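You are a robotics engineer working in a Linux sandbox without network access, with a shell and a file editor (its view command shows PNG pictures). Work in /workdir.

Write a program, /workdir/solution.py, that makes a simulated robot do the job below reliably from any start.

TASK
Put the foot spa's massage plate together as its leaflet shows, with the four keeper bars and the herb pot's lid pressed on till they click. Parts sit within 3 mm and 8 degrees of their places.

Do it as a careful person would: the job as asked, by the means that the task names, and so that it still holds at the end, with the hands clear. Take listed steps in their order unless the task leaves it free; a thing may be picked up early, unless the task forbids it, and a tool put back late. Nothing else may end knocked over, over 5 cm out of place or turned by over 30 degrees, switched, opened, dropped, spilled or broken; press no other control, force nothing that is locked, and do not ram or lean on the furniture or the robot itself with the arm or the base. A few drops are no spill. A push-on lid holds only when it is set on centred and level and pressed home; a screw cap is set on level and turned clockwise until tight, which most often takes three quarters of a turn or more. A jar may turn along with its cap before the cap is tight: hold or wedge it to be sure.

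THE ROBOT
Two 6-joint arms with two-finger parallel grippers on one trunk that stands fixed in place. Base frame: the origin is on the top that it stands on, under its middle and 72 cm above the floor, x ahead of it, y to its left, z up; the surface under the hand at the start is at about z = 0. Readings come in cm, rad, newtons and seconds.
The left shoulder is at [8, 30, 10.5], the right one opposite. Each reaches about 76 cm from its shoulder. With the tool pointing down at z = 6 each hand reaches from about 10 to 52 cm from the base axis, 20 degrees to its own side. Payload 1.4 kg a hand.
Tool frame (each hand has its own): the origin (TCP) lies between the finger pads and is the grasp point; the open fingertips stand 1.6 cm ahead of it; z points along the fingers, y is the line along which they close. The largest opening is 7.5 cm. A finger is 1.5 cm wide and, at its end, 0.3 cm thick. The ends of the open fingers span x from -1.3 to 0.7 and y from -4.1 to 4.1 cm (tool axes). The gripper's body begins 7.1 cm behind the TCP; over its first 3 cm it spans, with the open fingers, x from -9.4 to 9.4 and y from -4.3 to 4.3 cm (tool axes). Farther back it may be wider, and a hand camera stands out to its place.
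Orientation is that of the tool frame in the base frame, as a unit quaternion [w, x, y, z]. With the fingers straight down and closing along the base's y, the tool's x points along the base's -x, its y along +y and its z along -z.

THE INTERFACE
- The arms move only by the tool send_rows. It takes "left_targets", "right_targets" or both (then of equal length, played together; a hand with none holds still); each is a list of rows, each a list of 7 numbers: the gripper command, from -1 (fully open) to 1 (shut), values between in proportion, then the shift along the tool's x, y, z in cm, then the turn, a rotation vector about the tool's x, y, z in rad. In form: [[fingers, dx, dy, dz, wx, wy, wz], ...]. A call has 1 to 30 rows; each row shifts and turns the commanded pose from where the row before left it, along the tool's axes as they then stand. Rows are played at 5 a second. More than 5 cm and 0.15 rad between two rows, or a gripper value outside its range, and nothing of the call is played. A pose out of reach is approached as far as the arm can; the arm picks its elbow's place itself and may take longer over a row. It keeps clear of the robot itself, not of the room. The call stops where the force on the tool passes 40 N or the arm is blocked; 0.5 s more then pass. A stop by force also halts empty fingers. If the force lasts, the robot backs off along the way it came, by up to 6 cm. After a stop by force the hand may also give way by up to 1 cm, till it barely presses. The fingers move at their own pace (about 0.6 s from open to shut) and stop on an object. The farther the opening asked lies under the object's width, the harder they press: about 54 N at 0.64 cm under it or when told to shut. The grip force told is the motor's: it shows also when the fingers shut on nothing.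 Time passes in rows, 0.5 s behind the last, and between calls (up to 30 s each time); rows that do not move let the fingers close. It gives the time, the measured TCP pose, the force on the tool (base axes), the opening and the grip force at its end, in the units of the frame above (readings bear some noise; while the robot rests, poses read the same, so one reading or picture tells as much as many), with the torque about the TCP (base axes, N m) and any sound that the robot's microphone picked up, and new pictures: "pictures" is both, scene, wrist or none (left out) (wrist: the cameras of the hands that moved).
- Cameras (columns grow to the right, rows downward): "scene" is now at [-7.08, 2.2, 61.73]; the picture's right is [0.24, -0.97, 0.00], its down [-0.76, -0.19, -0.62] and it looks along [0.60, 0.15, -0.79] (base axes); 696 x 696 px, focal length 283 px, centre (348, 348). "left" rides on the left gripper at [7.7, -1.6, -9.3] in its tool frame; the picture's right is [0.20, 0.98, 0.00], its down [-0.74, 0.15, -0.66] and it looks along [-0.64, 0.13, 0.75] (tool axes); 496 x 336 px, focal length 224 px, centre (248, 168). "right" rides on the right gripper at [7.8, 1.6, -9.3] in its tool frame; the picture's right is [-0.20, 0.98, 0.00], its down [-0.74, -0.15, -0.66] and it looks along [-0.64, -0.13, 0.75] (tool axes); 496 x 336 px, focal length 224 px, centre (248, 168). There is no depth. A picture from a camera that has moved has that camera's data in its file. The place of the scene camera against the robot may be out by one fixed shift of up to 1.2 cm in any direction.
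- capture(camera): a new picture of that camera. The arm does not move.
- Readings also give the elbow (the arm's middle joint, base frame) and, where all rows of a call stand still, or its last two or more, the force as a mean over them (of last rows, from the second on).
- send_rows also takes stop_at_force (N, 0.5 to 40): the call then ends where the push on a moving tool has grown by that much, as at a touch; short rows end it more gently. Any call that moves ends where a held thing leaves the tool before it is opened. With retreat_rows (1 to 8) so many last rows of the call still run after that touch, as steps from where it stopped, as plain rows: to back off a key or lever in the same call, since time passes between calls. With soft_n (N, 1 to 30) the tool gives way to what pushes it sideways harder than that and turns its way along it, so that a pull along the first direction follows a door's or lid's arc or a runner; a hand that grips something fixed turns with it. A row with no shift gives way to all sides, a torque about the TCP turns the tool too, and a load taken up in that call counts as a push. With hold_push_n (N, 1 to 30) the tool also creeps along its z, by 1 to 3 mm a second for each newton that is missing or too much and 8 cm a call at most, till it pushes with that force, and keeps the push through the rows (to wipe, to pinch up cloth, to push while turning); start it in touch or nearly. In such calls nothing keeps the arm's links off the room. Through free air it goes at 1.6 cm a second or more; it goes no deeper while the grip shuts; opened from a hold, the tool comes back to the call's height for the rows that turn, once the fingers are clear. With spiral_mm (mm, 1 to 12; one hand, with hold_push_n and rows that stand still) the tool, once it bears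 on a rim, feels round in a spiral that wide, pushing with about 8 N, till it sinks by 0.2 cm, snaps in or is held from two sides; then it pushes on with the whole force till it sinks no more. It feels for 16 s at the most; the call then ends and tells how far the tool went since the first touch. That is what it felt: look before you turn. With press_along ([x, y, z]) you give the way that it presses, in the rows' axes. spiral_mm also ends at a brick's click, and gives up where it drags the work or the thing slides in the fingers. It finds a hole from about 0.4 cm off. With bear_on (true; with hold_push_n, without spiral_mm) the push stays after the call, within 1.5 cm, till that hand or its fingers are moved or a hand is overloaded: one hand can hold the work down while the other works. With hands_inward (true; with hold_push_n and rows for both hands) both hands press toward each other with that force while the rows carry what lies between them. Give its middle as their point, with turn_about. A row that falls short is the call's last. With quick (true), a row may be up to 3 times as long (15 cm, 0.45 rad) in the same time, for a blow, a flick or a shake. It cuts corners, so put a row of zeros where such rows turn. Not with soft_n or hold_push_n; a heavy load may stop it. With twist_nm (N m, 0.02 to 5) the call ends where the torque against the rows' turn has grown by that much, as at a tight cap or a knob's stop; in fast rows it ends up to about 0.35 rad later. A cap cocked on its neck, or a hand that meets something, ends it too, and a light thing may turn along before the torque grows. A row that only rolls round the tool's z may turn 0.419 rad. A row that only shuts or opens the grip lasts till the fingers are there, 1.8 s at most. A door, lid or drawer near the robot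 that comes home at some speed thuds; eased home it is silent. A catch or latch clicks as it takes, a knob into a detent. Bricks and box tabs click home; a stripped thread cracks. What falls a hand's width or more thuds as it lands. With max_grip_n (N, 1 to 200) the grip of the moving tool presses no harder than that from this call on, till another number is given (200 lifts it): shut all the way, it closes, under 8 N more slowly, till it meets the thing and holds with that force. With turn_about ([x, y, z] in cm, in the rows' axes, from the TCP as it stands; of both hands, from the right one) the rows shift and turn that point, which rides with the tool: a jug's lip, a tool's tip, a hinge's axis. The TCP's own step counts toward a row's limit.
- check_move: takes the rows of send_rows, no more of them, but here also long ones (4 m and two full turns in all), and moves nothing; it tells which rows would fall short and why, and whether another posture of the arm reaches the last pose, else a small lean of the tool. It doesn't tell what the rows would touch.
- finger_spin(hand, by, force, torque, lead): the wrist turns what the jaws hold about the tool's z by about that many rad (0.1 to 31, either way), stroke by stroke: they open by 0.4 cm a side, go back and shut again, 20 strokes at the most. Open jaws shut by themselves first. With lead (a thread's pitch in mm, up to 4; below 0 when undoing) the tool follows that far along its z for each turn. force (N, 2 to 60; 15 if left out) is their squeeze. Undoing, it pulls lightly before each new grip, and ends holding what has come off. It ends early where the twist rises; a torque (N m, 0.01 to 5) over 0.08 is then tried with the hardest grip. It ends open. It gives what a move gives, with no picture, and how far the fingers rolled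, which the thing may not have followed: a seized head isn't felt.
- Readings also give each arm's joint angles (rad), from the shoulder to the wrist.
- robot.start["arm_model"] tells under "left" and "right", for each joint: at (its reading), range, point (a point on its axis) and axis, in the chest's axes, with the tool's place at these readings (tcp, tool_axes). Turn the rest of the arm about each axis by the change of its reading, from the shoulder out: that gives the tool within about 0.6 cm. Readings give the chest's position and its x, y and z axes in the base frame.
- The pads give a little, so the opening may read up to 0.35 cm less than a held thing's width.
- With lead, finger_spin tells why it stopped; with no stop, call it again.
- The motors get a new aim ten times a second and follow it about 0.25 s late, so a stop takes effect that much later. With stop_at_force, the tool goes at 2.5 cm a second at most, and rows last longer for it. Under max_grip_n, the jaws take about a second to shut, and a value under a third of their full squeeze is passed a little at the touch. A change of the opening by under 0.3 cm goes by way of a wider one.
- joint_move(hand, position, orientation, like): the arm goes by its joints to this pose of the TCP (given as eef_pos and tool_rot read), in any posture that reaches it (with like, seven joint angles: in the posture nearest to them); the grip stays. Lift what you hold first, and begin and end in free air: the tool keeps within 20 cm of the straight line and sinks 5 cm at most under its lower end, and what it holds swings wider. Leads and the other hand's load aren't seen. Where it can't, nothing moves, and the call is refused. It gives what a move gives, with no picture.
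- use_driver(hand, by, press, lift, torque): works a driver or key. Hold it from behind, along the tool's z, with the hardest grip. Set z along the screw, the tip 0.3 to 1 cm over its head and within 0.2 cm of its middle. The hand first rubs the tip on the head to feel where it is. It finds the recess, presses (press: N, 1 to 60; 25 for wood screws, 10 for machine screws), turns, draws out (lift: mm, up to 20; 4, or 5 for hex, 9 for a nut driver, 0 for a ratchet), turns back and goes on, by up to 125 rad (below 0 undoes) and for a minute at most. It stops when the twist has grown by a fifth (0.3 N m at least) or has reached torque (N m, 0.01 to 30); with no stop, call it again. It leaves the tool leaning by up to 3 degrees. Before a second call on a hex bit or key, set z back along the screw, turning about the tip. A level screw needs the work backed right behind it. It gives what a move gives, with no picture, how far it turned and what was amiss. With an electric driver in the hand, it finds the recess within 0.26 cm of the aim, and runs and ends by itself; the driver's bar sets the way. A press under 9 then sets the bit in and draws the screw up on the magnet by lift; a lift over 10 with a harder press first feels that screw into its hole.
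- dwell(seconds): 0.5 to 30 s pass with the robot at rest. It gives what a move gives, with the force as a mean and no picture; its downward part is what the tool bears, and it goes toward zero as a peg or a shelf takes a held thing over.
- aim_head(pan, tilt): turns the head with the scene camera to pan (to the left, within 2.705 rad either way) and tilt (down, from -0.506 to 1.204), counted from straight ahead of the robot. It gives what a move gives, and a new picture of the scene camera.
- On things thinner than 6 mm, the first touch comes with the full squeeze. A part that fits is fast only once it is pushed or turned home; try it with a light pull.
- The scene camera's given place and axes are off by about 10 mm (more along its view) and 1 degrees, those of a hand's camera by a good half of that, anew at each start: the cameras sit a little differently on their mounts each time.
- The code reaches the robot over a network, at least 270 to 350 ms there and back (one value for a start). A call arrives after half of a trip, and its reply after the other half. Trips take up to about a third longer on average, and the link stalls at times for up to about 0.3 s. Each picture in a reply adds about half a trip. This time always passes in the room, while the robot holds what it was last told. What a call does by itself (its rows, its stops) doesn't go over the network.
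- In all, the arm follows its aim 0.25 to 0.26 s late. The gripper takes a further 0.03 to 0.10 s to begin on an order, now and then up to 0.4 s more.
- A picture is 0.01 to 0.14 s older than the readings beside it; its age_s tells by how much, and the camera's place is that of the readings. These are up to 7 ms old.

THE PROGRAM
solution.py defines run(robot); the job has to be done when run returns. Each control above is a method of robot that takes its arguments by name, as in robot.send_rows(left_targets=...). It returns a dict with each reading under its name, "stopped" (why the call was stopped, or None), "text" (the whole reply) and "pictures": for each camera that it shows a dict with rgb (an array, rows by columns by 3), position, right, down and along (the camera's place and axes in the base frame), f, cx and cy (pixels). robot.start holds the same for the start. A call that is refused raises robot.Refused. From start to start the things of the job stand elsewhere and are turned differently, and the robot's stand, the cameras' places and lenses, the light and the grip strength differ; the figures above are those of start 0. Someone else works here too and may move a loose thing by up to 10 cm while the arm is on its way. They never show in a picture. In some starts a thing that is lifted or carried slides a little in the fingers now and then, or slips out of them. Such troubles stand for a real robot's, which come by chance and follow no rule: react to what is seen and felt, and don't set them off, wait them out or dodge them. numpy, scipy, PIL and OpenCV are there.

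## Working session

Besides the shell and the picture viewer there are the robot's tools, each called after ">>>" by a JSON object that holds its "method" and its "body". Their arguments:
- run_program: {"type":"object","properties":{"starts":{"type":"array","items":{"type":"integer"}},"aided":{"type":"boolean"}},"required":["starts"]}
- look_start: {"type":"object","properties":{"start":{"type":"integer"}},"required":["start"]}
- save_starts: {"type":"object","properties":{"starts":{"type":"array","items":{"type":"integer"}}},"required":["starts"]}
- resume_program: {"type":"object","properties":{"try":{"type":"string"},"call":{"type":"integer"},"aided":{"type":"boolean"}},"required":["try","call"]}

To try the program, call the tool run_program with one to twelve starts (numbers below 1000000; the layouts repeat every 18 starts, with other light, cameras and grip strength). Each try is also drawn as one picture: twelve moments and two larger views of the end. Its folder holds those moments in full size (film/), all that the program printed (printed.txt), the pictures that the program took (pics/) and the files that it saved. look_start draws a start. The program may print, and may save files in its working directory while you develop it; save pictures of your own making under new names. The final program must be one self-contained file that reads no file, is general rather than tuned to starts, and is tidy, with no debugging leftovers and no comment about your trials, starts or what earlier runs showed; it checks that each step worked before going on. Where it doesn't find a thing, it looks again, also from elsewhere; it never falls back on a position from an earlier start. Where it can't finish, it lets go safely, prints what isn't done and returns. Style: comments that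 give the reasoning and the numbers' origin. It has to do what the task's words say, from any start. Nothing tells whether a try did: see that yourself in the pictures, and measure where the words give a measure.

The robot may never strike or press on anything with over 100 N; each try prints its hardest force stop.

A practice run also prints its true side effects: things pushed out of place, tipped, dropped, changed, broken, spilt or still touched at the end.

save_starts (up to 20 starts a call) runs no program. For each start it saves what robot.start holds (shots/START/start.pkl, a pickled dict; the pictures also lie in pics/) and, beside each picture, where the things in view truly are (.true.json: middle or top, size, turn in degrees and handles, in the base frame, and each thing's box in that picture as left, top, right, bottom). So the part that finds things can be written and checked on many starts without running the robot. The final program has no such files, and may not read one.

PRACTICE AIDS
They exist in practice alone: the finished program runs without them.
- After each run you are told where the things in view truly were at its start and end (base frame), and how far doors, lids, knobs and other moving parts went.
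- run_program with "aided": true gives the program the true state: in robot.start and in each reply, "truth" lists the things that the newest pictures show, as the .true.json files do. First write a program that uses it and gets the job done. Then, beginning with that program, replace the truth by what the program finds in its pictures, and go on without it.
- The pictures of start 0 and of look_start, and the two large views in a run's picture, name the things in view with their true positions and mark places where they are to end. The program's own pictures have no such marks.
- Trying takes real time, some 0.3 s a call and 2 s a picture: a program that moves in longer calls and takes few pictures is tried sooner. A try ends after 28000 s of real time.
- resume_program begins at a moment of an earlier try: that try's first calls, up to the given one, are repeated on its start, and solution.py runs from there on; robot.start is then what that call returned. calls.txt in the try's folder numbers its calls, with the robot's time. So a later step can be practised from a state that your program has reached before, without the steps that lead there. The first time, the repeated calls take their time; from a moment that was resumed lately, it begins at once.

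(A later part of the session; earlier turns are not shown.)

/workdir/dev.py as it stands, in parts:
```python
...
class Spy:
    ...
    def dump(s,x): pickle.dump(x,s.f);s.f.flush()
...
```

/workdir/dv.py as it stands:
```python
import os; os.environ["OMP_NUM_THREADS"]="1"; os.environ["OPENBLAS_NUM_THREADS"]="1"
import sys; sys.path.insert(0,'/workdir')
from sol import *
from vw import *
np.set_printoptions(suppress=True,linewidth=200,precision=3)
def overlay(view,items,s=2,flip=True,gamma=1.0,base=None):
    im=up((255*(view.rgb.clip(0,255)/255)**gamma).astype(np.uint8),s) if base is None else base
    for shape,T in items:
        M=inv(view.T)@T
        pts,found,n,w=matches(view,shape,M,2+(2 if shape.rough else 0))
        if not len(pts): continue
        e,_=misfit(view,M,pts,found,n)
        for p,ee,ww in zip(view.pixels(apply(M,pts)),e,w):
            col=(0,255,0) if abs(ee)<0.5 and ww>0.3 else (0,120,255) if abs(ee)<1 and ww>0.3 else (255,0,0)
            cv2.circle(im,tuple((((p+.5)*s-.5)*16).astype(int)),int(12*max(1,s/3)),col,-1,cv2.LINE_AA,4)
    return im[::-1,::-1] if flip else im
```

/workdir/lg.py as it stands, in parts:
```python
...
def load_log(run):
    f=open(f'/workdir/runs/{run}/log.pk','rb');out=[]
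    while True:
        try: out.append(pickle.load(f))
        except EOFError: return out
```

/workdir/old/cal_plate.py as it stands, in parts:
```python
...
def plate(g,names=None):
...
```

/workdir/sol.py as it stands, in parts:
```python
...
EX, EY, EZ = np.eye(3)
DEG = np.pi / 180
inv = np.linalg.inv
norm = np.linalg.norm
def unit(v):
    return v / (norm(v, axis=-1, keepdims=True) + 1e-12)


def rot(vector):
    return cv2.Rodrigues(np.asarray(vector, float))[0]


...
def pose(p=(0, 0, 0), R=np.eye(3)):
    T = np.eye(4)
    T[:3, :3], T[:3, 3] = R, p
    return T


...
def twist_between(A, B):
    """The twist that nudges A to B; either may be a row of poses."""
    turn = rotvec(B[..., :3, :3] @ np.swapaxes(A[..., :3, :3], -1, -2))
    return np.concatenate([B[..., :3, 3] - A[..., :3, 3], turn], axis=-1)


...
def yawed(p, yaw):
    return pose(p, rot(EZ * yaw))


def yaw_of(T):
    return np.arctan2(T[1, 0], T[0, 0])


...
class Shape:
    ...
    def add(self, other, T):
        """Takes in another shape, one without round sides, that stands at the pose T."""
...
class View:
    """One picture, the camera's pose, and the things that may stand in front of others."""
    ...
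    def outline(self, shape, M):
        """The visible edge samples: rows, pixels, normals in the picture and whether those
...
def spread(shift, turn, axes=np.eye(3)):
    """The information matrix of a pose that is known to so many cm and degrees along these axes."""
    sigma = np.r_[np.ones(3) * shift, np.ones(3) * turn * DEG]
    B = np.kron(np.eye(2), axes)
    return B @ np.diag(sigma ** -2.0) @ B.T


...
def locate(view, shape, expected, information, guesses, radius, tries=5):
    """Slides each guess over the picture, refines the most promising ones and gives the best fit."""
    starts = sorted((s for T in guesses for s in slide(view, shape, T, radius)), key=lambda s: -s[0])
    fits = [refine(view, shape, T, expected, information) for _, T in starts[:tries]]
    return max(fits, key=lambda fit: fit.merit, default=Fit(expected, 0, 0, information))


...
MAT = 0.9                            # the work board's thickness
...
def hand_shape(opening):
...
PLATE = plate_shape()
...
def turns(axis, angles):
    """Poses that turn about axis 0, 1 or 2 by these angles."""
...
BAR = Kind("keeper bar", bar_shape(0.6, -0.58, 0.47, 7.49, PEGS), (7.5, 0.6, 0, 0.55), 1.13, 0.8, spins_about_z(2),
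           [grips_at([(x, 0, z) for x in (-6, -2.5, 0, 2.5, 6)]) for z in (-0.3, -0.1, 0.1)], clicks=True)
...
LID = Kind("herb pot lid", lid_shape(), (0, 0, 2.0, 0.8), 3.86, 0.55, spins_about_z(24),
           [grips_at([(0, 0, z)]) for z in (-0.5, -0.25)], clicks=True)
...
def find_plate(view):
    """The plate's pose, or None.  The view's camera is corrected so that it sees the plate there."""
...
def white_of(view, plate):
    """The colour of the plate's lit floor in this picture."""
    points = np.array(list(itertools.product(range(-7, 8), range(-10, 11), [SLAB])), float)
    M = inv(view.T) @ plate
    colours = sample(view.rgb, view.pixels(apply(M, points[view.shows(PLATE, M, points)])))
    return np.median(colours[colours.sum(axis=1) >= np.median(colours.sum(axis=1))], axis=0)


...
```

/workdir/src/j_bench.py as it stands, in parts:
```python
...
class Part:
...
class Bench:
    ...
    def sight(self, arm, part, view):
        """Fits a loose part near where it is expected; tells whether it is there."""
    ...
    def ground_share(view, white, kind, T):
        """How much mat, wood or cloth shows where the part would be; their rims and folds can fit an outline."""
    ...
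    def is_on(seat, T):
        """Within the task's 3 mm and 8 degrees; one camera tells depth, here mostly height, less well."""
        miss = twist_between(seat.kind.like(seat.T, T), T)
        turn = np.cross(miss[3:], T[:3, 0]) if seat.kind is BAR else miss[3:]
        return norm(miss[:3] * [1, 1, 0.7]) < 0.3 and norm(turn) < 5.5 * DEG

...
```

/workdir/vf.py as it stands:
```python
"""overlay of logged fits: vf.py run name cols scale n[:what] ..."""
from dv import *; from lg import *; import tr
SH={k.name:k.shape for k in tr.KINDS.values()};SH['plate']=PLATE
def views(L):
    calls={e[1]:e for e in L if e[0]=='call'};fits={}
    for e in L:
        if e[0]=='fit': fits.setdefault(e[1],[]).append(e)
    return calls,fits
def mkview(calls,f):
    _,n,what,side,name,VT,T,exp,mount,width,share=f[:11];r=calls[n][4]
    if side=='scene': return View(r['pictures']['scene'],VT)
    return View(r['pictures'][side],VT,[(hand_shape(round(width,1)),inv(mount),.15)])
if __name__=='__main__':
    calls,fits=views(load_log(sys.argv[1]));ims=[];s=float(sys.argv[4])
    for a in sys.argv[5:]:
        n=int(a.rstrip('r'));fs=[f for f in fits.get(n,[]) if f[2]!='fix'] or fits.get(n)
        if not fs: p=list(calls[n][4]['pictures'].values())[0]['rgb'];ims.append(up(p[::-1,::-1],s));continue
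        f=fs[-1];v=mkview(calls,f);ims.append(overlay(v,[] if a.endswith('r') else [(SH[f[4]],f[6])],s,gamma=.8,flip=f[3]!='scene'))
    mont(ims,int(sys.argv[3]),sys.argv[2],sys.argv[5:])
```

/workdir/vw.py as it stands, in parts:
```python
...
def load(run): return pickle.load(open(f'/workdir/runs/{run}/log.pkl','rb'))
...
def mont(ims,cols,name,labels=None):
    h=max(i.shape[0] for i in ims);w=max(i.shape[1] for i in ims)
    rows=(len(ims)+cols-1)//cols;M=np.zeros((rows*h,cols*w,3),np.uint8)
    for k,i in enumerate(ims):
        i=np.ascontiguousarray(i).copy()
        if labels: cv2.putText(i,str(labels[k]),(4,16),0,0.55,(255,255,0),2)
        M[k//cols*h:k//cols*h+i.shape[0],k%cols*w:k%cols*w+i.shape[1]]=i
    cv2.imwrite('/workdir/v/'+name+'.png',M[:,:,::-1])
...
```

```bash
cd /workdir; cat src/b_fit.py
```

```text
from a_geo import *
# --------------------------------------------------------------------------------------
# Model fitting: a thing's pose from the edges and dark spots that it shows in a picture.
# --------------------------------------------------------------------------------------


def edge_rows(points, along, bright):
    return np.hstack(np.broadcast_arrays(points, along, bright))


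def arc_rows(middle, radius, bright, count, arc):
    a = arc[0] + (np.arange(count) + 0.5) / count * (arc[1] - arc[0])
    out = np.c_[np.cos(a), np.sin(a), 0 * a]
    return edge_rows(middle + radius * out, np.cross(EZ, out), -bright * out)


class Shape:
    """What a thing shows (edges, outlines of round parts, dark spots) and what it hides."""

    def __init__(self, rough=0.0, filter_=None):
        self.edges = np.zeros((0, 9))    # point, direction, way to the brighter side
        self.folds = np.zeros((0, 15))   # the same, and the normals of the two faces that meet there
        self.spots = np.zeros((0, 4))    # middle, radius
        self.cones, self.caps, self.solids = [], [], []
        self.rough = rough               # by how many cm the true outline may stray from this one
        self.filter = filter_            # weights of red, green and blue that show the thing best

    def add(self, other, T):
        """Takes in another shape, one without round sides, that stands at the pose T."""
        def placed(rows):
            vectors = rows.reshape(len(rows), -1, 3) @ T[:3, :3].T
            vectors[:, 0] += T[:3, 3]
            return vectors.reshape(rows.shape)
        self.edges = np.vstack([self.edges, placed(other.edges)])
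        self.folds = np.vstack([self.folds, placed(other.folds)])
        self.spots = np.vstack([self.spots, np.c_[placed(other.spots[:, :3]), other.spots[:, 3]]])
        self.solids += [planes @ inv(T) for planes in other.solids]

    def line(self, a, b, bright=(0, 0, 0), count=None):
        a, b = np.array(a, float), np.array(b, float)
        count = count or max(2, round(norm(b - a) / 0.35))
        points = a + np.outer((np.arange(count) + 0.5) / count, b - a)
        self.edges = np.vstack([self.edges, edge_rows(points, unit(b - a), bright)])

    def fold(self, a, b, first, second, bright, count):
        """An edge between two faces of one colour: it counts only where it is outline."""
        points = np.linspace(a, b, count)
        rows = edge_rows(points, unit(points[-1] - points[0]), bright * (first + second))
        self.folds = np.vstack([self.folds, np.hstack([rows, np.tile(np.r_[first, second], (count, 1))])])

    def circle(self, middle, radius, bright=0, count=40, arc=(0, 2 * np.pi)):
        """A level circle; bright is 1 where its inside is the brighter side, -1 for its outside."""
        self.edges = np.vstack([self.edges, arc_rows(middle, radius, bright, count, arc)])

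    def cone(self, middle, low, high, bright=0, count=4):
        """The two outlines of an upright cone's side, between two (height, radius) pairs."""
        self.cones.append((np.array(middle, float), low, high, bright, count))

    def solid(self, corners):
        self.solids.append(np.unique(ConvexHull(corners).equations.round(5), axis=0))

    def box(self, xs, ys, zs):
        self.solid(list(itertools.product(xs, ys, zs)))

    def drum(self, middle, *levels):
        """An upright round solid through (height, radius) pairs."""
        a = np.arange(20) * np.pi / 10
        self.solid([(middle[0] + r * np.cos(t), middle[1] + r * np.sin(t), z)
                    for z, r in levels for t in a])

    def edges_from(self, eye):
        """All edge samples, with the outlines of round parts as they are seen from that point."""
        facing = (self.folds[:, 9:].reshape(-1, 2, 3) * (eye - self.folds[:, None, :3])).sum(axis=2) > 0
        parts = [self.edges, self.folds[facing[:, 0] != facing[:, 1], :9]]
        for middle, (z0, r0), (z1, r1), bright, count in self.cones:
            e, slope = eye - np.r_[middle, z0], (r1 - r0) / (z1 - z0)
            swing = np.arccos(np.clip((r0 + slope * e[2]) / (norm(e[:2]) + 1e-9), -1, 1))
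            t = (np.arange(count) + 0.5) / count
            for a in np.arctan2(e[1], e[0]) + np.array([-swing, swing]):
                out = np.array([np.cos(a), np.sin(a), 0])
                points = np.r_[middle, 0] + np.outer(r0 + t * (r1 - r0), out) + np.outer(z0 + t * (z1 - z0), EZ)
                parts.append(edge_rows(points, unit(EZ + slope * out), -bright * out))
        for z, near, far, bright in self.caps:       # a drum's end: only half of its circle is outline
            facing = (eye[2] - z) * z > 0
            a = np.arctan2(eye[1], eye[0]) + np.pi * facing
            parts.append(arc_rows((0, 0, z), near if facing else far, bright, 24, (a - 1.4, a + 1.4)))
        return np.vstack(parts)

    def hides(self, eye, points, grow):
        """Which points lie behind the solids, grown by that much (all in the shape's frame)."""
        if not self.solids or not len(points):
            return np.zeros(len(points), bool)
        planes = np.vstack(self.solids)
        first = np.cumsum([0] + [len(s) for s in self.solids[:-1]])
        rate = (points - eye) @ planes[:, :3].T
        rate[np.abs(rate) < 1e-9] = 1e-9
        t = (grow - planes[:, 3] - planes[:, :3] @ eye) / rate
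        enter = np.maximum.reduceat(np.where(rate < 0, t, 0), first, axis=1)
        leave = np.minimum.reduceat(np.where(rate > 0, t, 1), first, axis=1)
        return (enter < leave).any(axis=1)


class View:
    """One picture, the camera's pose, and the things that may stand in front of others."""

    def __init__(self, picture, T=None, screens=()):
        self.rgb = cv2.GaussianBlur(picture["rgb"].astype(np.float32), (0, 0), 0.6)
        self.cache = {}
        self.f = picture["f"]
        self.centre = np.array([picture["cx"], picture["cy"]]) - 0.5
        axes = np.array([picture["right"], picture["down"], picture["along"]]).T
        self.told = pose(picture["position"], Rotation.from_matrix(axes).as_matrix())
        self.T = self.told if T is None else T
        self.screens = list(screens)     # (shape, pose in the camera's frame, margin)

    def image(self, shape):
        """The picture through the shape's filter."""
        if shape.filter is None:
            return self.rgb
        if shape.filter not in self.cache:
            self.cache[shape.filter] = np.maximum(self.rgb @ np.float32(shape.filter), 0)[..., None].repeat(3, axis=2)
        return self.cache[shape.filter]

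    def pixels(self, points):
        """Pixels of points given in the camera's frame."""
        return self.f * points[..., :2] / np.maximum(points[..., 2:], 0.1) + self.centre

    def inside(self, points, border=3):
        uv = self.pixels(points)
        size = np.array(self.rgb.shape[1::-1]) - 1
        return (points[:, 2] > 2) & (uv > border).all(axis=1) & (uv < size - border).all(axis=1)

    def shows(self, shape, M, points):
        """Which of a shape's points can be seen; M is its pose in the camera's frame."""
        seen = self.inside(apply(M, points))
        for other, N, grow in [(shape, M, -0.03)] + self.screens:
            to_other = inv(N)
            seen[seen] = ~other.hides(to_other[:3, 3], apply(to_other @ M, points[seen]), grow)
        return seen

    def outline(self, shape, M):
        """The visible edge samples: rows, pixels, normals in the picture and whether those
        point to the brighter side (1) or that isn't known (0)."""
        rows = shape.edges_from(inv(M)[:3, 3])
        rows = rows[self.shows(shape, M, rows[:, :3])]
        uv = self.pixels(apply(M, rows[:, :3]))
        along = self.pixels(apply(M, rows[:, :3] + 0.01 * rows[:, 3:6])) - uv
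        normal = unit(along)[:, ::-1] * [1, -1]
        across = self.pixels(apply(M, rows[:, :3] + 0.01 * rows[:, 6:9])) - uv
        side = np.sign((across * normal).sum(axis=1))
        normal[side < 0] *= -1
        return rows, uv, normal, np.abs(side)


def sample(image, uv):
    """The picture's values between its pixels."""
    flat = uv.reshape(len(uv), -1, 2).astype(np.float32)
    values = cv2.remap(image, flat, None, cv2.INTER_CUBIC, borderMode=cv2.BORDER_REPLICATE)
    return values.reshape(uv.shape[:-1] + image.shape[2:])


def find_edges(image, uv, normal, signed, reach):
    """Across each sample, the offset in pixels of the likeliest colour step, and its strength."""
    steps = np.arange(-reach - 1, reach + 1.01, 0.5)
    along = normal[:, ::-1] * [1, -1]
    grid = (uv[:, None, None] + steps[None, :, None, None] * normal[:, None, None]
            + np.array([-1, 0, 1])[None, None, :, None] * along[:, None, None])
    profile = sample(image, grid).mean(axis=2)
    slope = profile[:, 2:] - profile[:, :-2]
    size = norm(slope, axis=2) / np.sqrt(3)
    size[(signed[:, None] > 0) & (slope.sum(axis=2) < 0)] = 0
    left, mid, right = size[:, :-2], size[:, 1:-1], size[:, 2:]
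    where = steps[2:-2] + 0.25 * (left - right) / np.minimum(left - 2 * mid + right, -1e-6)
    # Contrast counts relative to the brightness, so that edges in shadow weigh as much.
    strength = mid / (20 + profile.mean(axis=2)[:, 2:-2])
    liking = np.where((mid >= left) & (mid > right), np.sqrt(strength), 0)
    best = (liking * np.exp(-0.5 * (np.clip(where, -99, 99) / (0.6 * reach)) ** 2)).argmax(axis=1)
    each = np.arange(len(uv))
    return where[each, best], liking[each, best] ** 2


def find_spots(image, uv, radius, reach):
    """The middle of the dark spot nearest to each pixel, and how much darker than its rim it is."""
    found, depth = uv.copy(), np.zeros(len(uv))
    for i, (at, r) in enumerate(zip(uv, radius)):
        half = int(reach + 2 * r + 4)
        patch = cv2.getRectSubPix(image, (2 * half + 1, 2 * half + 1), tuple(at.round()))
        log = np.log(patch.mean(axis=2) + 10)
        dark = cv2.GaussianBlur(log, (0, 0), 1.1 * r + 0.6) - cv2.GaussianBlur(log, (0, 0), 0.55 * r + 0.2)
        y, x = np.mgrid[-half:half + 1, -half:half + 1]
        peaks = (dark == cv2.dilate(dark, np.ones((3, 3)))) & (np.hypot(x, y) <= reach + 0.8)
        liking = np.where(peaks, dark * np.exp(-0.5 * (x * x + y * y) / (reach + 1) ** 2), 0)
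        v, u = np.unravel_index(liking.argmax(), liking.shape)
        if liking[v, u] > 0:
            near = np.hypot(x - x[v, u], y - y[v, u]) <= 1.2 * r + 1
            mass = np.maximum(dark - 0.4 * dark[v, u], 0) * near
            found[i] = at.round() + [(mass * x).sum() / mass.sum(), (mass * y).sum() / mass.sum()]
            depth[i] = dark[v, u]
    return found, depth


def matches(view, shape, M, reach):
    """Pairs of model and picture: (model points, pixels, normals, weights)."""
    rows, uv, normal, signed = view.outline(shape, M)
    out = [(np.zeros((0, 3)), np.zeros((0, 2)), np.zeros((0, 2)), np.zeros(0))]
    if len(rows):
        offset, strength = find_edges(view.image(shape), uv, normal, signed, reach)
        # Below 1 % of contrast a step is grain; from 5 % on it is a sure edge.
        weight = np.clip((strength - 0.01) / 0.04, 0, 1)
        out.append((rows[:, :3], uv + np.where(weight > 0, offset, 0)[:, None] * normal, normal, weight))
    spots = shape.spots
    if len(spots):
        rim = spots[:, None, :3] + spots[:, None, 3:] * np.array([EX, -EX, EY, -EY])
        spots = spots[view.shows(shape, M, rim.reshape(-1, 3)).reshape(-1, 4).all(axis=1)]
    if len(spots):
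        points = apply(M, spots[:, :3])
        found, depth = find_spots(view.rgb, view.pixels(points), 0.85 * view.f * spots[:, 3] / points[:, 2], reach)
        # A spot's middle averages over its whole rim: it is worth about four edge samples.
        weight = 4 * np.clip((depth - 0.03) / 0.05, 0, 1)
        for normal in np.eye(2):
            out.append((spots[:, :3], found, np.tile(normal, (len(spots), 1)), weight))
    return [np.concatenate(column) for column in zip(*out)]


def misfit(view, M, points, found, normal):
    """Distances in pixels, and their rates for a twist of M in the camera's axes."""
    X = apply(M, points)
    error = ((view.pixels(X) - found) * normal).sum(axis=1)
    rate = np.c_[normal, -(normal * X[:, :2]).sum(axis=1) / X[:, 2]] * (view.f / X[:, 2:])
    return error, np.c_[rate, np.cross(X - M[:3, 3], rate)]


def spread(shift, turn, axes=np.eye(3)):
    """The information matrix of a pose that is known to so many cm and degrees along these axes."""
    sigma = np.r_[np.ones(3) * shift, np.ones(3) * turn * DEG]
    B = np.kron(np.eye(2), axes)
    return B @ np.diag(sigma ** -2.0) @ B.T


class Fit:
    """A fitted pose T, the share of its visible samples that the picture bears out, and their number."""

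    def __init__(self, T, share, count, information):
        self.T, self.share, self.count, self.information = T, share, count, information
        self.merit = share * count ** 0.25       # of two equally clean fits, the one that explains more is the likelier
        self.is_sure = share > 0.8 and count > 40


def refine(view, shape, T, expected, information, reaches=(6, 4, 3, 2, 2)):
    """Moves the pose T till the shape lies on the picture's edges, held by what is expected."""
    to_camera = inv(view.T)
    B = np.kron(np.eye(2), to_camera[:3, :3])
    share, count, H = 0, 0, information
    stray = view.f * shape.rough / norm(T[:3, 3] - view.T[:3, 3])
    for reach in reaches:
        points, found, normal, weight = matches(view, shape, to_camera @ T, reach + round(stray))
        if len(points) < 8:
            return Fit(T, 0, 0, information)
        for _ in range(3):
            error, rate = misfit(view, to_camera @ T, points, found, normal)
            rate = rate @ B
            w = weight / (1 + (error / (0.3 * reach + stray)) ** 2) ** 2 / (1 + stray)
            H = rate.T @ (w[:, None] * rate) + information
            pull = information @ twist_between(T, expected) - rate.T @ (w * error)
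            T = nudged(T, np.linalg.solve(H, pull))
        count = len(points)
        share = np.mean(np.minimum(weight, 1) * (np.abs(error) < 1 + 0.5 * stray))
    return Fit(T, share, count, H)


def edge_maps(view, shape):
    """Edge strength for 16 directions of brightening, softened so that a near miss still scores."""
    key = ("edges", shape.filter)
    if key not in view.cache:
        log = np.log(view.image(shape) + 20)
        gx, gy = (cv2.Sobel(log, cv2.CV_32F, *d) / 8 for d in ((1, 0), (0, 1)))
        maps, channels = np.zeros((16,) + log.shape[:2], np.float32), np.ones((1, 3))
        for k in range(8):
            cos, sin = np.float32([np.cos(k * np.pi / 8), np.sin(k * np.pi / 8)])
            across, along = gx * cos + gy * sin, gy * cos - gx * sin
            clean = np.clip(np.sqrt(cv2.transform(across ** 2, channels))
                            - 1.5 * np.sqrt(cv2.transform(along ** 2, channels)), 0, 0.08)
            rising = cv2.transform(across, channels) > 0
            for j, part in ((k, clean * rising), (k + 8, clean * ~rising)):
                maps[j] = cv2.GaussianBlur(cv2.dilate(part, np.ones((2, 2))), (0, 0), 1.2)
        maps[:, [0, -1]] = maps[:, :, [0, -1]] = 0     # this border stands for all that lies beyond it
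        view.cache[key] = maps
    return view.cache[key]


def slide(view, shape, T, radius, keep=2):
    """The best (score, pose) pairs for the shape when it is slid across the picture."""
    M = inv(view.T) @ T
    rows, uv, normal, signed = view.outline(shape, M)
    if len(rows) < 8:
        return []
    maps = edge_maps(view, shape)
    bins = np.round(np.arctan2(normal[:, 1], normal[:, 0]) * 8 / np.pi).astype(int)
    score = np.zeros((2 * radius + 1,) * 2, np.float32)
    for b, sure, at in zip(bins, signed, uv.round()):
        for j in (b,) if sure else (b, b + 8):
            score += cv2.getRectSubPix(maps[j % 16], score.shape, tuple(at))
    peaks = np.argwhere(score == cv2.dilate(score, np.ones((7, 7))))
    middle = uv.mean(axis=0) - view.centre
    out = []
    for v, u in peaks[np.argsort(-score[tuple(peaks.T)])[:keep]]:
        turn = turn_between(np.r_[middle, view.f], np.r_[middle + [u - radius, v - radius], view.f])
        out.append((score[v, u] / len(rows), view.T @ pose(R=turn) @ M))
    return out


def locate(view, shape, expected, information, guesses, radius, tries=5):
    """Slides each guess over the picture, refines the most promising ones and gives the best fit."""
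    starts = sorted((s for T in guesses for s in slide(view, shape, T, radius)), key=lambda s: -s[0])
    fits = [refine(view, shape, T, expected, information) for _, T in starts[:tries]]
    return max(fits, key=lambda fit: fit.merit, default=Fit(expected, 0, 0, information))
```

```bash
cd /workdir; cat src/f_room.py; cat src/i_survey.py; cat t1.py
```

```text
from e_body import *
# --------------------------------------------------------------------------------------
# Room: what the hand must keep clear of.  A block is (pose, (a, b, r, h)): an upright prism of
# half height h on a rectangle of half sides a and b that is rounded out by r.
# --------------------------------------------------------------------------------------

TIPS = (0, 0, 1.64)                  # the point between the fingertips, in the tool's frame
BOARD_X, BOARD_Y = (-23.8, 10.2), (-29, 29)       # the work board, in the plate's frame
TABLE_END = 32                       # the table's far edge, in the same frame


def box_block(xs, ys, zs):
    middle, half = np.mean([xs, ys, zs], axis=1), np.ptp([xs, ys, zs], axis=1) / 2
    return pose(middle), (half[0], half[1], 0, half[2])


def drum_block(middle, radius, top):
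    return pose((*middle, top / 2)), (0, 0, radius, top / 2)


def moved(T, blocks):
    return [(T @ B, size) for B, size in blocks]


GROUND = [box_block((-99, 99), (-99, 99), (-9, -MAT)), box_block(BOARD_X, BOARD_Y, (-9, 0)),
          box_block((-8.5, 8.5), (-13, 13), (-9, SLAB))]
FIXTURES = (
    [box_block((-7.5, 7.5), (y - 0.5, y + 0.5), (0, WALL)) for y in WALLS]
    + [drum_block((x, y), 0.25, PEG) for x in PEGS for y in WALLS]
    + [drum_block(RING, 2.3, RING_TOP), drum_block(POST, 0.6, POST_TOP)]
    + [box_block((x - 1.3, x + 1.3), (y - 0.3, y + 0.3), (0, 1.9)) for x, y in CHEEKS])
# The leaflet, an A3 card, stands 1.5 cm behind the board and leans back by 30 degrees on a flat foot.
LEAFLET = (moved(pose((11.7, 0, -MAT), rot(EY * 30 * DEG)), [box_block((0, 1), (-21, 21), (0, 30))])
           + [box_block((11.7, TABLE_END), (-21, 21), (-9, -0.5))])
# What a hand passes over on its way: a loose part may lie anywhere, and laundry beside the board.
CLUTTER = ([box_block((-99, 99), (-99, 99), (-9, 4.2))]
           + [box_block((-26, 30), (31 * k, 70 * k), (-9, 9.6)) for k in (-1, 1)])
# The feet of the camera's column and of the arms, and what stands on them, in the base frame.
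FEET = [drum_block((0, 0), 6, 3)] + [box_block((2, 10), (y - 10, y + 10), (0, 0.9)) for y in (-30, 30)]
ROBOT = FEET + [drum_block((0, 0), 4.5, 60)] + [drum_block((6, y), 5.5, 13) for y in (-30, 30)]
# The robot's own guard against meeting itself is coarser than that.  These blocks, balls on the
# hand and a tube round the upper arm match what check_move refuses to within about 1 cm.
GUARDED = ([drum_block((-2, 0), 1, 60), drum_block((0, 0), 3.6, 5.2)]
           + [b for y in (-30, 30) for b in (drum_block((6, y), 3.5, 14), box_block((4.2, 7.8), (y - 9, y + 9), (0, 5)))])
GUARD = np.array([(x, y * k, z, r) for k in (-1, 1) for x, y, z, r in
                  ((0, 2.5, 0.3, 2.7), (-3, 1.2, -7, 7.5), (8.3, 1.6, -12.8, 2.9), (-7.3, 4.6, -17.6, 3.2))])
UPPER_ARM = 2.9


def clearance(poses, balls, blocks):
    """For each pose, how near balls (x, y, z, radius) that ride with it come to the blocks."""
    points = (balls[:, :3] @ poses[:, :3, :3].transpose(0, 2, 1) + poses[:, None, :3, 3]).astype(np.float32)
    low, high = points.min(axis=(0, 1)) - 3, points.max(axis=(0, 1)) + 3
    least = np.full(len(poses), 3.0)     # beyond 3 cm, all is equally clear
    for T, (a, b, r, h) in blocks:
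        extent = np.abs(T[:3, :3]) @ [a + r, b + r, h]
        if (T[:3, 3] + extent > low).all() and (T[:3, 3] - extent < high).all():
            x, y, z = np.moveaxis(np.abs((points - np.float32(T[:3, 3])) @ np.float32(T[:3, :3])), -1, 0)
            least = np.minimum(least, (beyond(beyond(x - a, y - b) - r, z - h) - balls[:, 3]).min(axis=1))
    return least


def beyond(u, v):
    """The signed distance from the quadrant u < 0, v < 0."""
    return np.hypot(np.maximum(u, 0), np.maximum(v, 0)) + np.minimum(np.maximum(u, v), 0)


def off_board(x, y):
    """How far outside the board a place in the plate's frame lies; negative on the board."""
    return beyond(np.abs(x - np.mean(BOARD_X)) - np.ptp(BOARD_X) / 2, np.abs(y) - BOARD_Y[1])


@functools.lru_cache(maxsize=8)
def hand_balls(opening):
    """The hand as balls; those far from the fingertips are larger, as their places are less sure."""
    balls = []
    for z in (1.64, 1.2, 0.7, 0.2, -0.4, -1.1, -2, -3, -4, -5, -6):
        flare = np.interp(-z, (-1.64, -0.24, 3.6, 6), (-0.64, -1.93, -5.4, -8))
        thick = np.interp(-z, (-1.64, 1.1, 4.8), (0.32, 0.8, 2.4))
        for t, side in itertools.product(np.linspace(0, 1, 4), (-1, 1)):
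            y = opening / 2 + thick * (1 - 0.4 * t)
            balls.append((0.55 + t * (flare - 0.55), side * y, z, 0.06 * (1.64 - z)))
        balls += [(x, side * opening / 2, z, 0) for x in (0.55, flare) for side in (-1, 1) if z > 1]
    balls += [(x, y, z, 1.7) for x in (-8, -4.3, -0.5) for y in (-3.5, 0, 3.5) for z in (-7.2, -10, -13)]
    balls += [(7.8, y, -10.2, 2.5) for y in (-1.6, 1.6)] + [(4, 0, -11, 2.3), (-4.4, 0, -17, 5)]
    return np.array(balls)


# --------------------------------------------------------------------------------------
# The kinds of part, the ways to grip them, and the leaflet's steps.
# --------------------------------------------------------------------------------------


class Kind:
    """A kind of part.

    size: its block.  width: what the fingers read on it.  entry: how far above its seat it can
    first meet the plate.  spins: the turns that leave it the same.  grips: lists of tool poses in
    its frame, the deepest and so the safest first.
    """

    def __init__(self, name, shape, size, width, entry, spins, grips, rest=np.eye(3), clicks=False):
        self.name, self.shape, self.size, self.width, self.entry = name, shape, size, width, entry
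        self.spins, self.grips, self.rest, self.clicks = np.array(spins), np.concatenate(grips), rest, clicks
        self.shallowness = np.repeat(np.arange(len(grips)), len(grips[0]))
        a, b, r, h = size
        self.round, self.lies = r > 0, rest[2, 2] < 0.5
        self.height = r if self.lies else h      # of its middle over the ground
        rim = ([(r * np.cos(t), r * np.sin(t)) for t in np.arange(16) * np.pi / 8] if self.round
               else [(x, y) for x in np.linspace(-a, a, 31) for y in (-b, b)])
        self.balls = np.array([(x, y, z, 0) for x, y in rim for z in np.linspace(-h, h, 5 if self.lies else 2)])

    def like(self, T, other):
        """The pose T, turned within the kind's symmetry to lie nearest to the other pose."""
        if not self.round:
            return max(T @ self.spins, key=lambda S: S[:3, 0] @ other[:3, 0])
        axis = T[:3, 2] * (np.sign(T[:3, 2] @ other[:3, 2]) if self.lies else 1)
        return pose(T[:3, 3], turn_between(other[:3, 2], axis) @ other[:3, :3])


def grips_at(points, pinch=TIPS, R=DOWN):
    """Tool poses that put its point `pinch` on each point, pitched about the closing line."""
    return [pose(p, R @ rot(EY * pitch * DEG)) @ pose(-np.array(pinch))
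            for p in points for pitch in np.arange(-49, 50, 7)]


def spins_about_z(count):
    return list(turns(2, np.arange(count) * 2 * np.pi / count))


def roller(colour, *outline):
    """It is gripped at its middle, or near an end where something stands beside the middle."""
    spins = [flip @ spin for flip in turns(0, np.array([0, np.pi])) for spin in spins_about_z(60)]
    grips = [grips_at([(0, 0, along)], (-0.4, 0, z), rot(EY * np.pi / 2))
             for along, z in ((0, 0.65), (0, 1.05), (-2, 0.85), (2, 0.85))]
    return Kind(colour + " roller", roller_shape(*outline), (0, 0, 1.5, 2.85), 2.95, 2.2, spins, grips, rot(EX * np.pi / 2))


BROWN = roller("brown", 1.44, 1.5, 1.5, 0.04, (-1.4, 0, 2.5))
ORANGE = roller("orange", 1.38, 1.15, 1.16, 0.1, (-1.1, 0, 2.5))
TEAL = roller("teal", 1.455, 1.285, 1.305, 0.12, (2.5, -1.4, 0))
BAR = Kind("keeper bar", bar_shape(0.6, -0.58, 0.47, 7.49, PEGS), (7.5, 0.6, 0, 0.55), 1.13, 0.8, spins_about_z(2),
           [grips_at([(x, 0, z) for x in (-6, -2.5, 0, 2.5, 6)]) for z in (-0.3, -0.1, 0.1)], clicks=True)
POT = Kind("herb pot", pot_shape(), (0, 0, 1.9, 1.4), 3.7, 0.7, spins_about_z(24),
           [grips_at([(0, 0, z)]) for z in (-0.3, 0)])
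PUMICE = Kind("pumice disc", pumice_shape(), (0, 0, 2.1, 1.7), 4.0, 1.2, spins_about_z(36),
              [grips_at([(0, 0, z)]) for z in (-1.2, -0.9, 0.1)])
LID = Kind("herb pot lid", lid_shape(), (0, 0, 2.0, 0.8), 3.86, 0.55, spins_about_z(24),
           [grips_at([(0, 0, z)]) for z in (-0.5, -0.25)], clicks=True)

# The leaflet's steps 2 to 7, in order: each kind, and where its parts' middles go in the plate's frame.
STEPS = {BROWN: [(SLOTS[0], y, SLOT + 0.3) for y in LANES],
         ORANGE: [(SLOTS[1], y, SLOT + 0.3) for y in LANES],
         TEAL: [(SLOTS[2], y, SLOT + 0.3) for y in LANES],
         BAR: [(0, y, WALL + 0.55) for y in WALLS],
         POT: [(*RING, SLAB + 1.4)],
         PUMICE: [(*POST, SLAB + 1.7)],
         LID: [(*RING, SLAB + 2.8 + 0.3)]}
from h_plan import *
# --------------------------------------------------------------------------------------
# Survey: finding the board and the loose parts by colour, in pictures redrawn from above.
# --------------------------------------------------------------------------------------

CELL = 0.25                          # about one pixel of the scene camera
TABLE = np.stack(np.meshgrid(np.arange(0, 78, CELL), np.arange(-62, 62, CELL), [0], indexing="ij"), axis=-1)[:, :, 0]

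# Measured colours as log(red / green), log(blue / green) and log(brightness), each relative to
# the plate's white, which takes out a camera's cast: (means, spreads).
PALETTE = {
    "brown": ((0.37, -0.31, -1.3), (0.08, 0.1, 0.4)),
    "orange": ((0.54, -0.68, -0.85), (0.09, 0.18, 0.4)),
    "teal": ((-0.65, 0.05, -1), (0.16, 0.06, 0.4)),
    "green": ((-0.26, -0.55, -1.1), (0.08, 0.14, 0.45)),
    "dark": ((0.09, -0.02, -1.25), (0.07, 0.07, 0.35)),
    "grey": ((0, 0.04, -0.45), (0.05, 0.05, 0.3)),
    "white": ((0, 0, 0.08), (0.04, 0.05, 0.17)),
    "mat": ((-0.19, 0.01, -0.55), (0.04, 0.04, 0.3)),
    "wood": ((0.17, -0.24, -0.4), (0.06, 0.11, 0.3)),
    "green cloth": ((-0.55, -0.2, -0.9), (0.12, 0.07, 0.4)),
    "yellow cloth": ((0.05, -0.8, -0.7), (0.06, 0.2, 0.4)),
    "blue cloth": ((-0.3, 0.3, -0.5), (0.1, 0.1, 0.4))}
# How much each colour speaks for a kind, the most distinct kinds first.  The herbs are dark, and
# a bar has a grey sheen.
LOOKS = {BROWN: {"brown": 1}, ORANGE: {"orange": 1, "brown": 0.3}, TEAL: {"teal": 1}, POT: {"green": 1.2, "dark": 0.3},
         LID: {"white": 1.1}, BAR: {"dark": 1, "grey": 0.9}, PUMICE: {"grey": 1, "dark": 0.6, "white": 0.6}}


def from_above(view, height):
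    return sample(view.rgb, view.pixels(apply(inv(view.T), TABLE + EZ * height))).clip(0)


def stencil_axes(reach, yaw):
    """For each cell of a square stencil, its place in a frame that is turned by yaw."""
    u, v = np.mgrid[-reach:reach + CELL / 2:CELL, -reach:reach + CELL / 2:CELL]
    return u * np.cos(yaw) + v * np.sin(yaw), v * np.cos(yaw) - u * np.sin(yaw)


def filtered(image, stencil):
    return cv2.filter2D(np.float32(image), -1, np.float32(stencil), borderType=cv2.BORDER_CONSTANT)


def find_plate(view):
    """The plate's pose, or None.  The view's camera is corrected so that it sees the plate there."""
    top = np.log(from_above(view, MAT) + 10)
    green = top[..., 1] - top[..., 0]
    green = np.clip(green - np.median(green), 0, 0.25)       # the mat is greener than the wood
    guesses = []
    for yaw in np.arange(-30, 31, 2.5) * DEG:
        x, y = stencil_axes(42, yaw)
        outside, plate = off_board(x, y), (np.abs(x) < 8.5) & (np.abs(y) < 13)
        mat, rest = (outside < -0.7) & ~plate, (-0.7 < outside) & (outside < 2) | plate
        score = filtered(green, mat / mat.sum() - rest / rest.sum())
        guesses.append((score.max(), yawed(TABLE.reshape(-1, 3)[score.argmax()] + EZ * MAT, yaw)))
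    guess = max(guesses, key=lambda guess: guess[0])[1]
    fit = refine(view, BOARD, guess, guess, spread(2, 2), (10, 8, 6, 4, 3, 2, 2))
    if fit.share < 0.6:
        return None
    # The board lies level on the table, so its seeming tilt and height are the camera's errors.
    eye = view.T[:3, 3]
    x, y, _ = eye + turn_between(fit.T[:3, 2], EZ) @ (fit.T[:3, 3] - eye)
    plate = yawed((x, y, MAT), yaw_of(fit.T))
    view.T = plate @ inv(fit.T) @ view.T
    return plate


def white_of(view, plate):
    """The colour of the plate's lit floor in this picture."""
    points = np.array(list(itertools.product(range(-7, 8), range(-10, 11), [SLAB])), float)
    M = inv(view.T) @ plate
    colours = sample(view.rgb, view.pixels(apply(M, points[view.shows(PLATE, M, points)])))
    return np.median(colours[colours.sum(axis=1) >= np.median(colours.sum(axis=1))], axis=0)


def tints(top, white):
    """For each colour of the palette, how likely each cell is to show it."""
    log = np.log(top / np.float32(white) + 0.03)
    features = np.dstack([log[..., 0] - log[..., 1], log[..., 2] - log[..., 1], log.mean(axis=2)])
    likely = {name: (1 + (((features - np.float32(mean)) / np.float32(sigma)) ** 2).sum(axis=2) / 6) ** -4.5
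              / np.float32(np.prod(sigma)) for name, (mean, sigma) in PALETTE.items()}
    total = sum(likely.values())
    return {name: value / total for name, value in likely.items()}


def blobs(tint, plain, kind, count):
    """The best (score, place, yaw) of patches that have the kind's size and tint, and plain ground all round."""
    a, b, r, h = kind.size
    a, b, r = (h, r, 0) if kind.lies else (a, b, r)
    yaws = np.arange(0, 180, 180 if r else 3 if kind is BAR else 15) * DEG
    scores = []
    for yaw in yaws:
        x, y = stencil_axes(np.ceil(a + r + 3), yaw)
        outside = beyond(np.abs(x) - a, np.abs(y) - b) - r
        inner, ring = outside < 0, (1 < outside) & (outside < 2.2)
        # The poorest side counts: the floor beyond the table's edge has plain ground on one side, too.
        sides = [ring & (way > 0) for way in (y, -y, x, -x)[:4 if r else 2]]
        around = np.min([filtered(plain, side / side.sum()) for side in sides], axis=0)
        scores.append(filtered(tint, inner / inner.sum()) + around - 1)
    scores, found = np.array(scores), []
    for _ in range(count):
        k, i, j = np.unravel_index(scores.argmax(), scores.shape)
        found.append((scores[k, i, j], TABLE[i, j], yaws[k]))
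        x, y, _ = np.moveaxis(apply(inv(yawed(TABLE[i, j], yaws[k])), TABLE), -1, 0)
        scores[:, (np.abs(x) < 1.5 * (a + r)) & (np.abs(y) < b + r + 0.8)] = -1
    return found
from rp import *
run=sys.argv[1];ns=[int(a) for a in sys.argv[2:]];ims=[]
L=load_log(run);calls,fits=views(L)
for n,v,a,b,f,kind in items(run,ns):
    tp=[t for e in L if e[0]=='call' for t in e[4].get('truth',[]) if t['name']=='massage plate'][0]['centre'];sh=b.plate[:3,3]-[tp[0],tp[1],MAT]
    print(n,[(t['name'],(np.array(t['centre'])+sh).round(1).tolist()) for t in calls[n][4].get('truth',[]) if kind.name.split()[0] in t['name']],'exp',f[7][:3,3].round(1),yaw_of(f[7])/DEG,'fixed',v.fixed)
    old=b.fit_near
    def fn(view,kind,shape,near):
        r=old(view,kind,shape,near);print('   ',shape is kind.shape,r[0].T[:3,3].round(1),'%.2f/%d'%(r[0].share,r[0].count),r[1],'yaw %.0f'%(yaw_of(r[0].T)/DEG));fn.last.append((shape,r[0]));return r
    fn.last=[];b.fit_near=fn
    p=Part(kind,f[7]);ok=b.sight(a,p,v);print('  ->',ok,p.T[:3,3].round(1))
    s,ft=max(fn.last,key=lambda x:x[1].merit);ims.append(overlay(v,[(s,ft.T)],1.5,gamma=.8))
mont(ims,2,'a',[str(n) for n in ns])
```

```bash
cd /workdir; cat rp.py; cat > t2.py <<'E'
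from rp import *
import json,copy
def raw(run,idx,side):
    j=json.load(open(f'runs/{run}/pics/{idx:03d}_{side}.json'));j['rgb']=cv2.imread(f'runs/{run}/pics/{idx:03d}_{side}.png')[...,::-1].copy();return j
class A: pass
L=load_log('017_start38');calls,fits=views(L)
f=[e for e in L if e[0]=='fit' and e[3]=='right'][0];mount=f[8]
b=Bench(yawed((45.3,-14,MAT),0));a=A();a.residual=np.zeros(6)
v=View(raw('016_start38',271,'right'));v.screens=[(hand_shape(7.5),inv(mount),.15)]
model=copy.deepcopy(PLATE)
bars=[s for s in b.seats if s.kind is BAR]
for s in bars[:2]: model.add(BAR.shape,inv(b.plate)@s.T)
hand=v.screens;v.screens=hand+[(s.kind.shape,inv(v.T)@s.T,.25) for s in b.seats[:6]]
g=[v.T@pose(EZ*d,rot(EZ*r*DEG))@inv(v.T)@b.plate for d in(-1.5,0,1.5) for r in(-6,-3,0,3,6)]
ft=locate(v,model,b.plate,spread(3,6),g,60,6);print(ft.share,ft.count);v.T=b.plate@inv(ft.T)@v.T;v.fixed=True;v.screens=hand
a.white=white_of(v,b.plate)
old=b.fit_near
def fn(view,kind,shape,near):
    r=old(view,kind,shape,near);print('   ',shape is kind.shape,r[0].T[:3,3].round(1),'%.2f/%d'%(r[0].share,r[0].count),r[1],'yaw %.0f'%(yaw_of(r[0].T)/DEG));return r
b.fit_near=fn
p=Part(BAR,bars[1].T);print(b.sight(a,p,v),p.T[:3,3],bars[1].T[:3,3],p.upright)
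fit=locate(v,BAR.shape,bars[1].T,spread(.4,5),[bars[1].T],8,2);print(fit.share,fit.count,twist_between(bars[1].T,fit.T).round(2),b.ground_share(v,a.white,BAR,fit.T))
mont([overlay(v,[(BAR.shape,p.T)],1.5),overlay(v,[(BAR.shape,fit.T)],1.5)],2,'a',['sight','seated'])
E
python3 t2.py
```

```text
"""replay of logged sights: items(run,ns) -> (n, view, arm-like, bench, expected pose, kind)"""
from vf import *
import sol
class A: pass
def items(run,ns=None,what='sight'):
    L=load_log(run);calls,fits=views(L);sc=next(e for e in L if e[0]=='call' and e[2]=='aim_head');v=View(sc[4]['pictures']['scene']);P=find_plate(v);WH={}
    for n in sorted(fits):
        for f in fits[n]:
            if f[2]=='fix' and f[10]>.8 and f[3] not in WH:
                w=mkview(calls,f);w.T=P@inv(f[6])@w.T;WH[f[3]]=white_of(w,P)
            if f[2]==what and (ns is None or n in ns):
                v=mkview(calls,f);fx=[g for g in fits[n] if g[2]=='fix'];v.fixed=bool(fx) and fx[0][10]>.65 and norm(fx[0][5]-f[5])>1e-9
                a=A();a.tool=f[5]@inv(f[8]);a.residual=np.zeros(6);a.white=WH.get(f[3]);a.mount=f[8]
                yield n,v,a,Bench(P),f,next(k for k in STEPS if k.name==f[4])
def truth_shift(run,P):
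    L=load_log(run);t=[t for t in L[0][1]['truth'] if t['name']=='massage plate'][0]['centre'];return P[:3,3]-[t[0],t[1],MAT]
def calibrated(run,upto=9999):
    """a Job whose arms have learnt from the logged fixes"""
    L=load_log(run);calls,fits=views(L);st=L[0][1];J=Job(type('R',(),{'start':st}))
    sc=next(e for e in L if e[0]=='call' and e[2]=='aim_head');P=find_plate(View(sc[4]['pictures']['scene']));J.bench=Bench(P)
    for n in sorted(fits):
        for f in fits[n]:
            if f[2]=='fix' and f[10]>.75 and n<=upto:
                arm=J.arms[f[3]=='right'];arm.read(calls[n][4]);true=P@inv(f[6])@f[5]@inv(f[8])
                if len(arm.body.sightings)<3 or norm(twist_between(arm.body.true_pose(arm.q),true)[:3])<1: arm.body.learn(arm.q,true,inv(spread(.05,.2)))
    return J,calls,fits
0.783888175584123 624
    True [ 46.4 -17.6   1.4] 0.78/48 True yaw -1
    False [ 46.4 -17.6   1.4] 0.90/41 True yaw -1
True [ 46.421 -17.559   1.45 ] [ 45.3  -18.5    4.45] True
0.818312717787746 110 [ 0.    0.01  0.07  0.01 -0.02 -0.01] 0.009883318
```

```bash
cd /workdir; rm -f LIMIT; ls runs | tr '\n' ' '; echo; for r in runs/01[2-57]*; do echo -n "$(basename $r):$(grep -c 'lowered' $r/notes.txt)/$(grep -c FAILED $r/notes.txt)/$(grep -c 'heard: .*pop' $r/notes.txt) "; done; echo; cat vf.py; du -sh runs; df -h . | tail -1
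```

```text
002_start1 003_start0 004_start0 005_start3 006_start3 007_start12 007_start3 007_start7 008_start111 008_start129 008_start147 008_start165 008_start21 008_start3 008_start39 008_start57 008_start75 008_start93 009_start12 009_start21 009_start3 009_start39 010_start1 010_start12 010_start5 010_start9 011_start0 011_start1 011_start10 011_start13 011_start14 011_start16 011_start2 011_start3 011_start4 011_start6 011_start7 011_start8 012_start0 012_start1 012_start13 012_start14 012_start15 012_start16 012_start4 012_start5 013_start0 013_start1 013_start14 013_start15 013_start16 013_start2 013_start3 013_start6 014_start0 014_start10 014_start11 014_start12 014_start14 014_start7 014_start8 014_start9 015_start1012 015_start2003 015_start26 015_start31 015_start35 016_start36 016_start37 016_start38 016_start39 016_start42 016_start43 017_start38 
012_start0:15/4/0 012_start1:9/0/0 012_start13:16/1/1 012_start14:29/20/0 012_start15:10/0/1 012_start16:10/0/1 012_start4:14/0/1 012_start5:14/0/1 013_start0:11/0/0 013_start1:13/0/0 013_start14:9/0/0 013_start15:14/0/1 013_start16:19/1/1 013_start2:17/0/1 013_start3:14/0/0 013_start6:16/1/1 014_start0:13/0/0 014_start10:16/3/0 014_start11:13/0/0 014_start12:14/0/1 014_start14:17/1/2 014_start7:16/0/1 014_start8:36/12/0 014_start9:6/1/0 015_start1012:13/0/0 015_start2003:13/0/0 015_start26:13/0/0 015_start31:13/0/0 015_start35:13/0/0 017_start38:9/0/0 
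"""overlay of logged fits: vf.py run name cols scale n[:what] ..."""
from dv import *; from lg import *; import tr
SH={k.name:k.shape for k in tr.KINDS.values()};SH['plate']=PLATE
def views(L):
    calls={e[1]:e for e in L if e[0]=='call'};fits={}
    for e in L:
        if e[0]=='fit': fits.setdefault(e[1],[]).append(e)
    return calls,fits
def mkview(calls,f):
    _,n,what,side,name,VT,T,exp,mount,width,share=f[:11];r=calls[n][4]
    if side=='scene': return View(r['pictures']['scene'],VT)
    return View(r['pictures'][side],VT,[(hand_shape(round(width,1)),inv(mount),.15)])
if __name__=='__main__':
    calls,fits=views(load_log(sys.argv[1]));ims=[];s=float(sys.argv[4])
    for a in sys.argv[5:]:
        n=int(a.rstrip('r'));fs=[f for f in fits.get(n,[]) if f[2]!='fix'] or fits.get(n)
        if not fs: p=list(calls[n][4]['pictures'].values())[0]['rgb'];ims.append(up(p[::-1,::-1],s));continue
        f=fs[-1];v=mkview(calls,f);ims.append(overlay(v,[] if a.endswith('r') else [(SH[f[4]],f[6])],s,gamma=.8,flip=f[3]!='scene'))
    mont(ims,int(sys.argv[3]),sys.argv[2],sys.argv[5:])
3.0G	runs
/dev/vda        252G  5.0G   77G   7% /
```

```bash
cd /workdir; cat > st7.py <<'E'
from rp import *
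import pickle
out=[]
for run in sys.argv[2:]:
    L=load_log(run);calls,fits=views(L);sc=next(e for e in L if e[0]=='call' and e[2]=='aim_head');P=find_plate(View(sc[4]['pictures']['scene']));b=Bench(P)
    tp=[t for e in L if e[0]=='call' for t in e[4].get('truth',[]) if t['name']=='massage plate'][0]['centre'];sh=P[:3,3]-[tp[0],tp[1],MAT];known=set();WH={}
    for n in sorted(fits):
        f=fits[n][0]
        if f[2]!='fix' or f[10]<.7 or any(g[2]=='hand' for g in fits[n]) or f[9]<3 and not any(g[2]=='check' for g in fits[n]): continue
        v=mkview(calls,f);v.T=P@inv(f[6])@v.T;hand=v.screens;tr_=calls[n][4].get('truth',[])
        if f[3] not in WH: WH[f[3]]=white_of(v,P)
        for i,s in enumerate(b.seats):
            if any(t['name'].split()[-2:]==s.kind.name.split()[-2:] and norm(np.array(t['centre'])+sh-s.T[:3,3])<.5 for t in tr_): known.add(i)
        for i,s in enumerate(b.seats):
            v.screens=hand+[(PLATE,inv(v.T)@P,0)]+[(o.kind.shape,inv(v.T)@o.T,0.05) for j,o in enumerate(b.seats) if j in known and j!=i]
            cnt=len(v.outline(s.kind.shape,inv(v.T)@s.T)[0])
            if cnt<25: continue
            gs=[s.T@turns(2,a*DEG) for a in (range(-30,30,10) if s.kind is LID else (0,))]
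            ft=locate(v,s.kind.shape,s.T,spread(.4,[5,5,40] if s.kind is LID else 5),gs,8,2)
            out.append((run,n,i,s.kind.name,i in known,ft.share,ft.count,b.is_on(s,ft.T),norm(s.T[:3,3]-v.T[:3,3]),unit(v.T[:3,3]-s.T[:3,3])[2]))
pickle.dump(out,open(sys.argv[1],'wb'))
E
(python3 st7.py s7a.pk 015_start26 015_start31 015_start35 014_start0 & python3 st7.py s7b.pk 014_start11 014_start12 014_start7 013_start2; wait)
cat > st8.py <<'E'
import pickle,numpy as np
o=pickle.load(open('s7a.pk','rb'))+pickle.load(open('s7b.pk','rb'))
for k in sorted({r[3] for r in o}):
  for lab,sel in (('near',lambda r:r[6]>=50 and r[8]<24),('rest',lambda r:not(r[6]>=50 and r[8]<24))):
    for fl in (True,False):
        rs=[r for r in o if r[3]==k and r[4]==fl and sel(r)]
        if rs: s=np.array([r[5] for r in rs]);print(f'{k:14s}',lab,'filled' if fl else 'free  ',len(rs),np.percentile(s,[0,5,50,95,100]).round(2),'pass',sum(r[5]>.6 and r[7] for r in rs))
E
python3 st8.py
```

```text
brown roller   near free   12 [0.59 0.61 0.71 0.78 0.78] pass 7
brown roller   rest filled 111 [0.   0.53 0.9  1.   1.  ] pass 97
brown roller   rest free   54 [0.39 0.44 0.62 0.83 0.89] pass 10
herb pot       near filled 26 [0.84 0.87 0.95 0.99 1.  ] pass 26
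herb pot       near free   58 [0.42 0.45 0.55 0.78 0.85] pass 0
herb pot       rest filled 8 [0.76 0.78 0.88 0.97 0.98] pass 8
herb pot       rest free   37 [0.39 0.44 0.65 0.78 0.84] pass 0
herb pot lid   near free   92 [0.19 0.25 0.38 0.57 0.73] pass 0
herb pot lid   rest free   35 [0.   0.28 0.52 0.73 0.79] pass 1
keeper bar     near filled 92 [0.8  0.9  0.97 1.   1.  ] pass 91
keeper bar     near free   239 [0.41 0.5  0.63 0.8  0.86] pass 13
keeper bar     rest filled 49 [0.49 0.72 0.96 1.   1.  ] pass 46
keeper bar     rest free   122 [0.51 0.55 0.73 0.88 0.91] pass 9
orange roller  near filled 37 [0.47 0.69 0.86 0.95 0.96] pass 33
orange roller  near free   70 [0.35 0.36 0.46 0.57 0.63] pass 0
orange roller  rest filled 79 [0.53 0.67 0.86 1.   1.  ] pass 63
orange roller  rest free   43 [0.   0.37 0.52 0.66 0.74] pass 2
pumice disc    near filled 18 [0.81 0.82 0.93 0.96 0.98] pass 18
pumice disc    near free   65 [0.04 0.06 0.23 0.48 0.58] pass 0
pumice disc    rest filled 3 [0.94 0.95 0.96 0.96 0.96] pass 2
pumice disc    rest free   53 [0.   0.01 0.36 0.74 0.89] pass 0
teal roller    near filled 26 [0.86 0.88 0.95 1.   1.  ] pass 26
teal roller    near free   55 [0.16 0.32 0.52 0.66 0.75] pass 2
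teal roller    rest filled 46 [0.   0.71 0.9  1.   1.  ] pass 40
teal roller    rest free   98 [0.   0.36 0.54 0.76 0.92] pass 3
```

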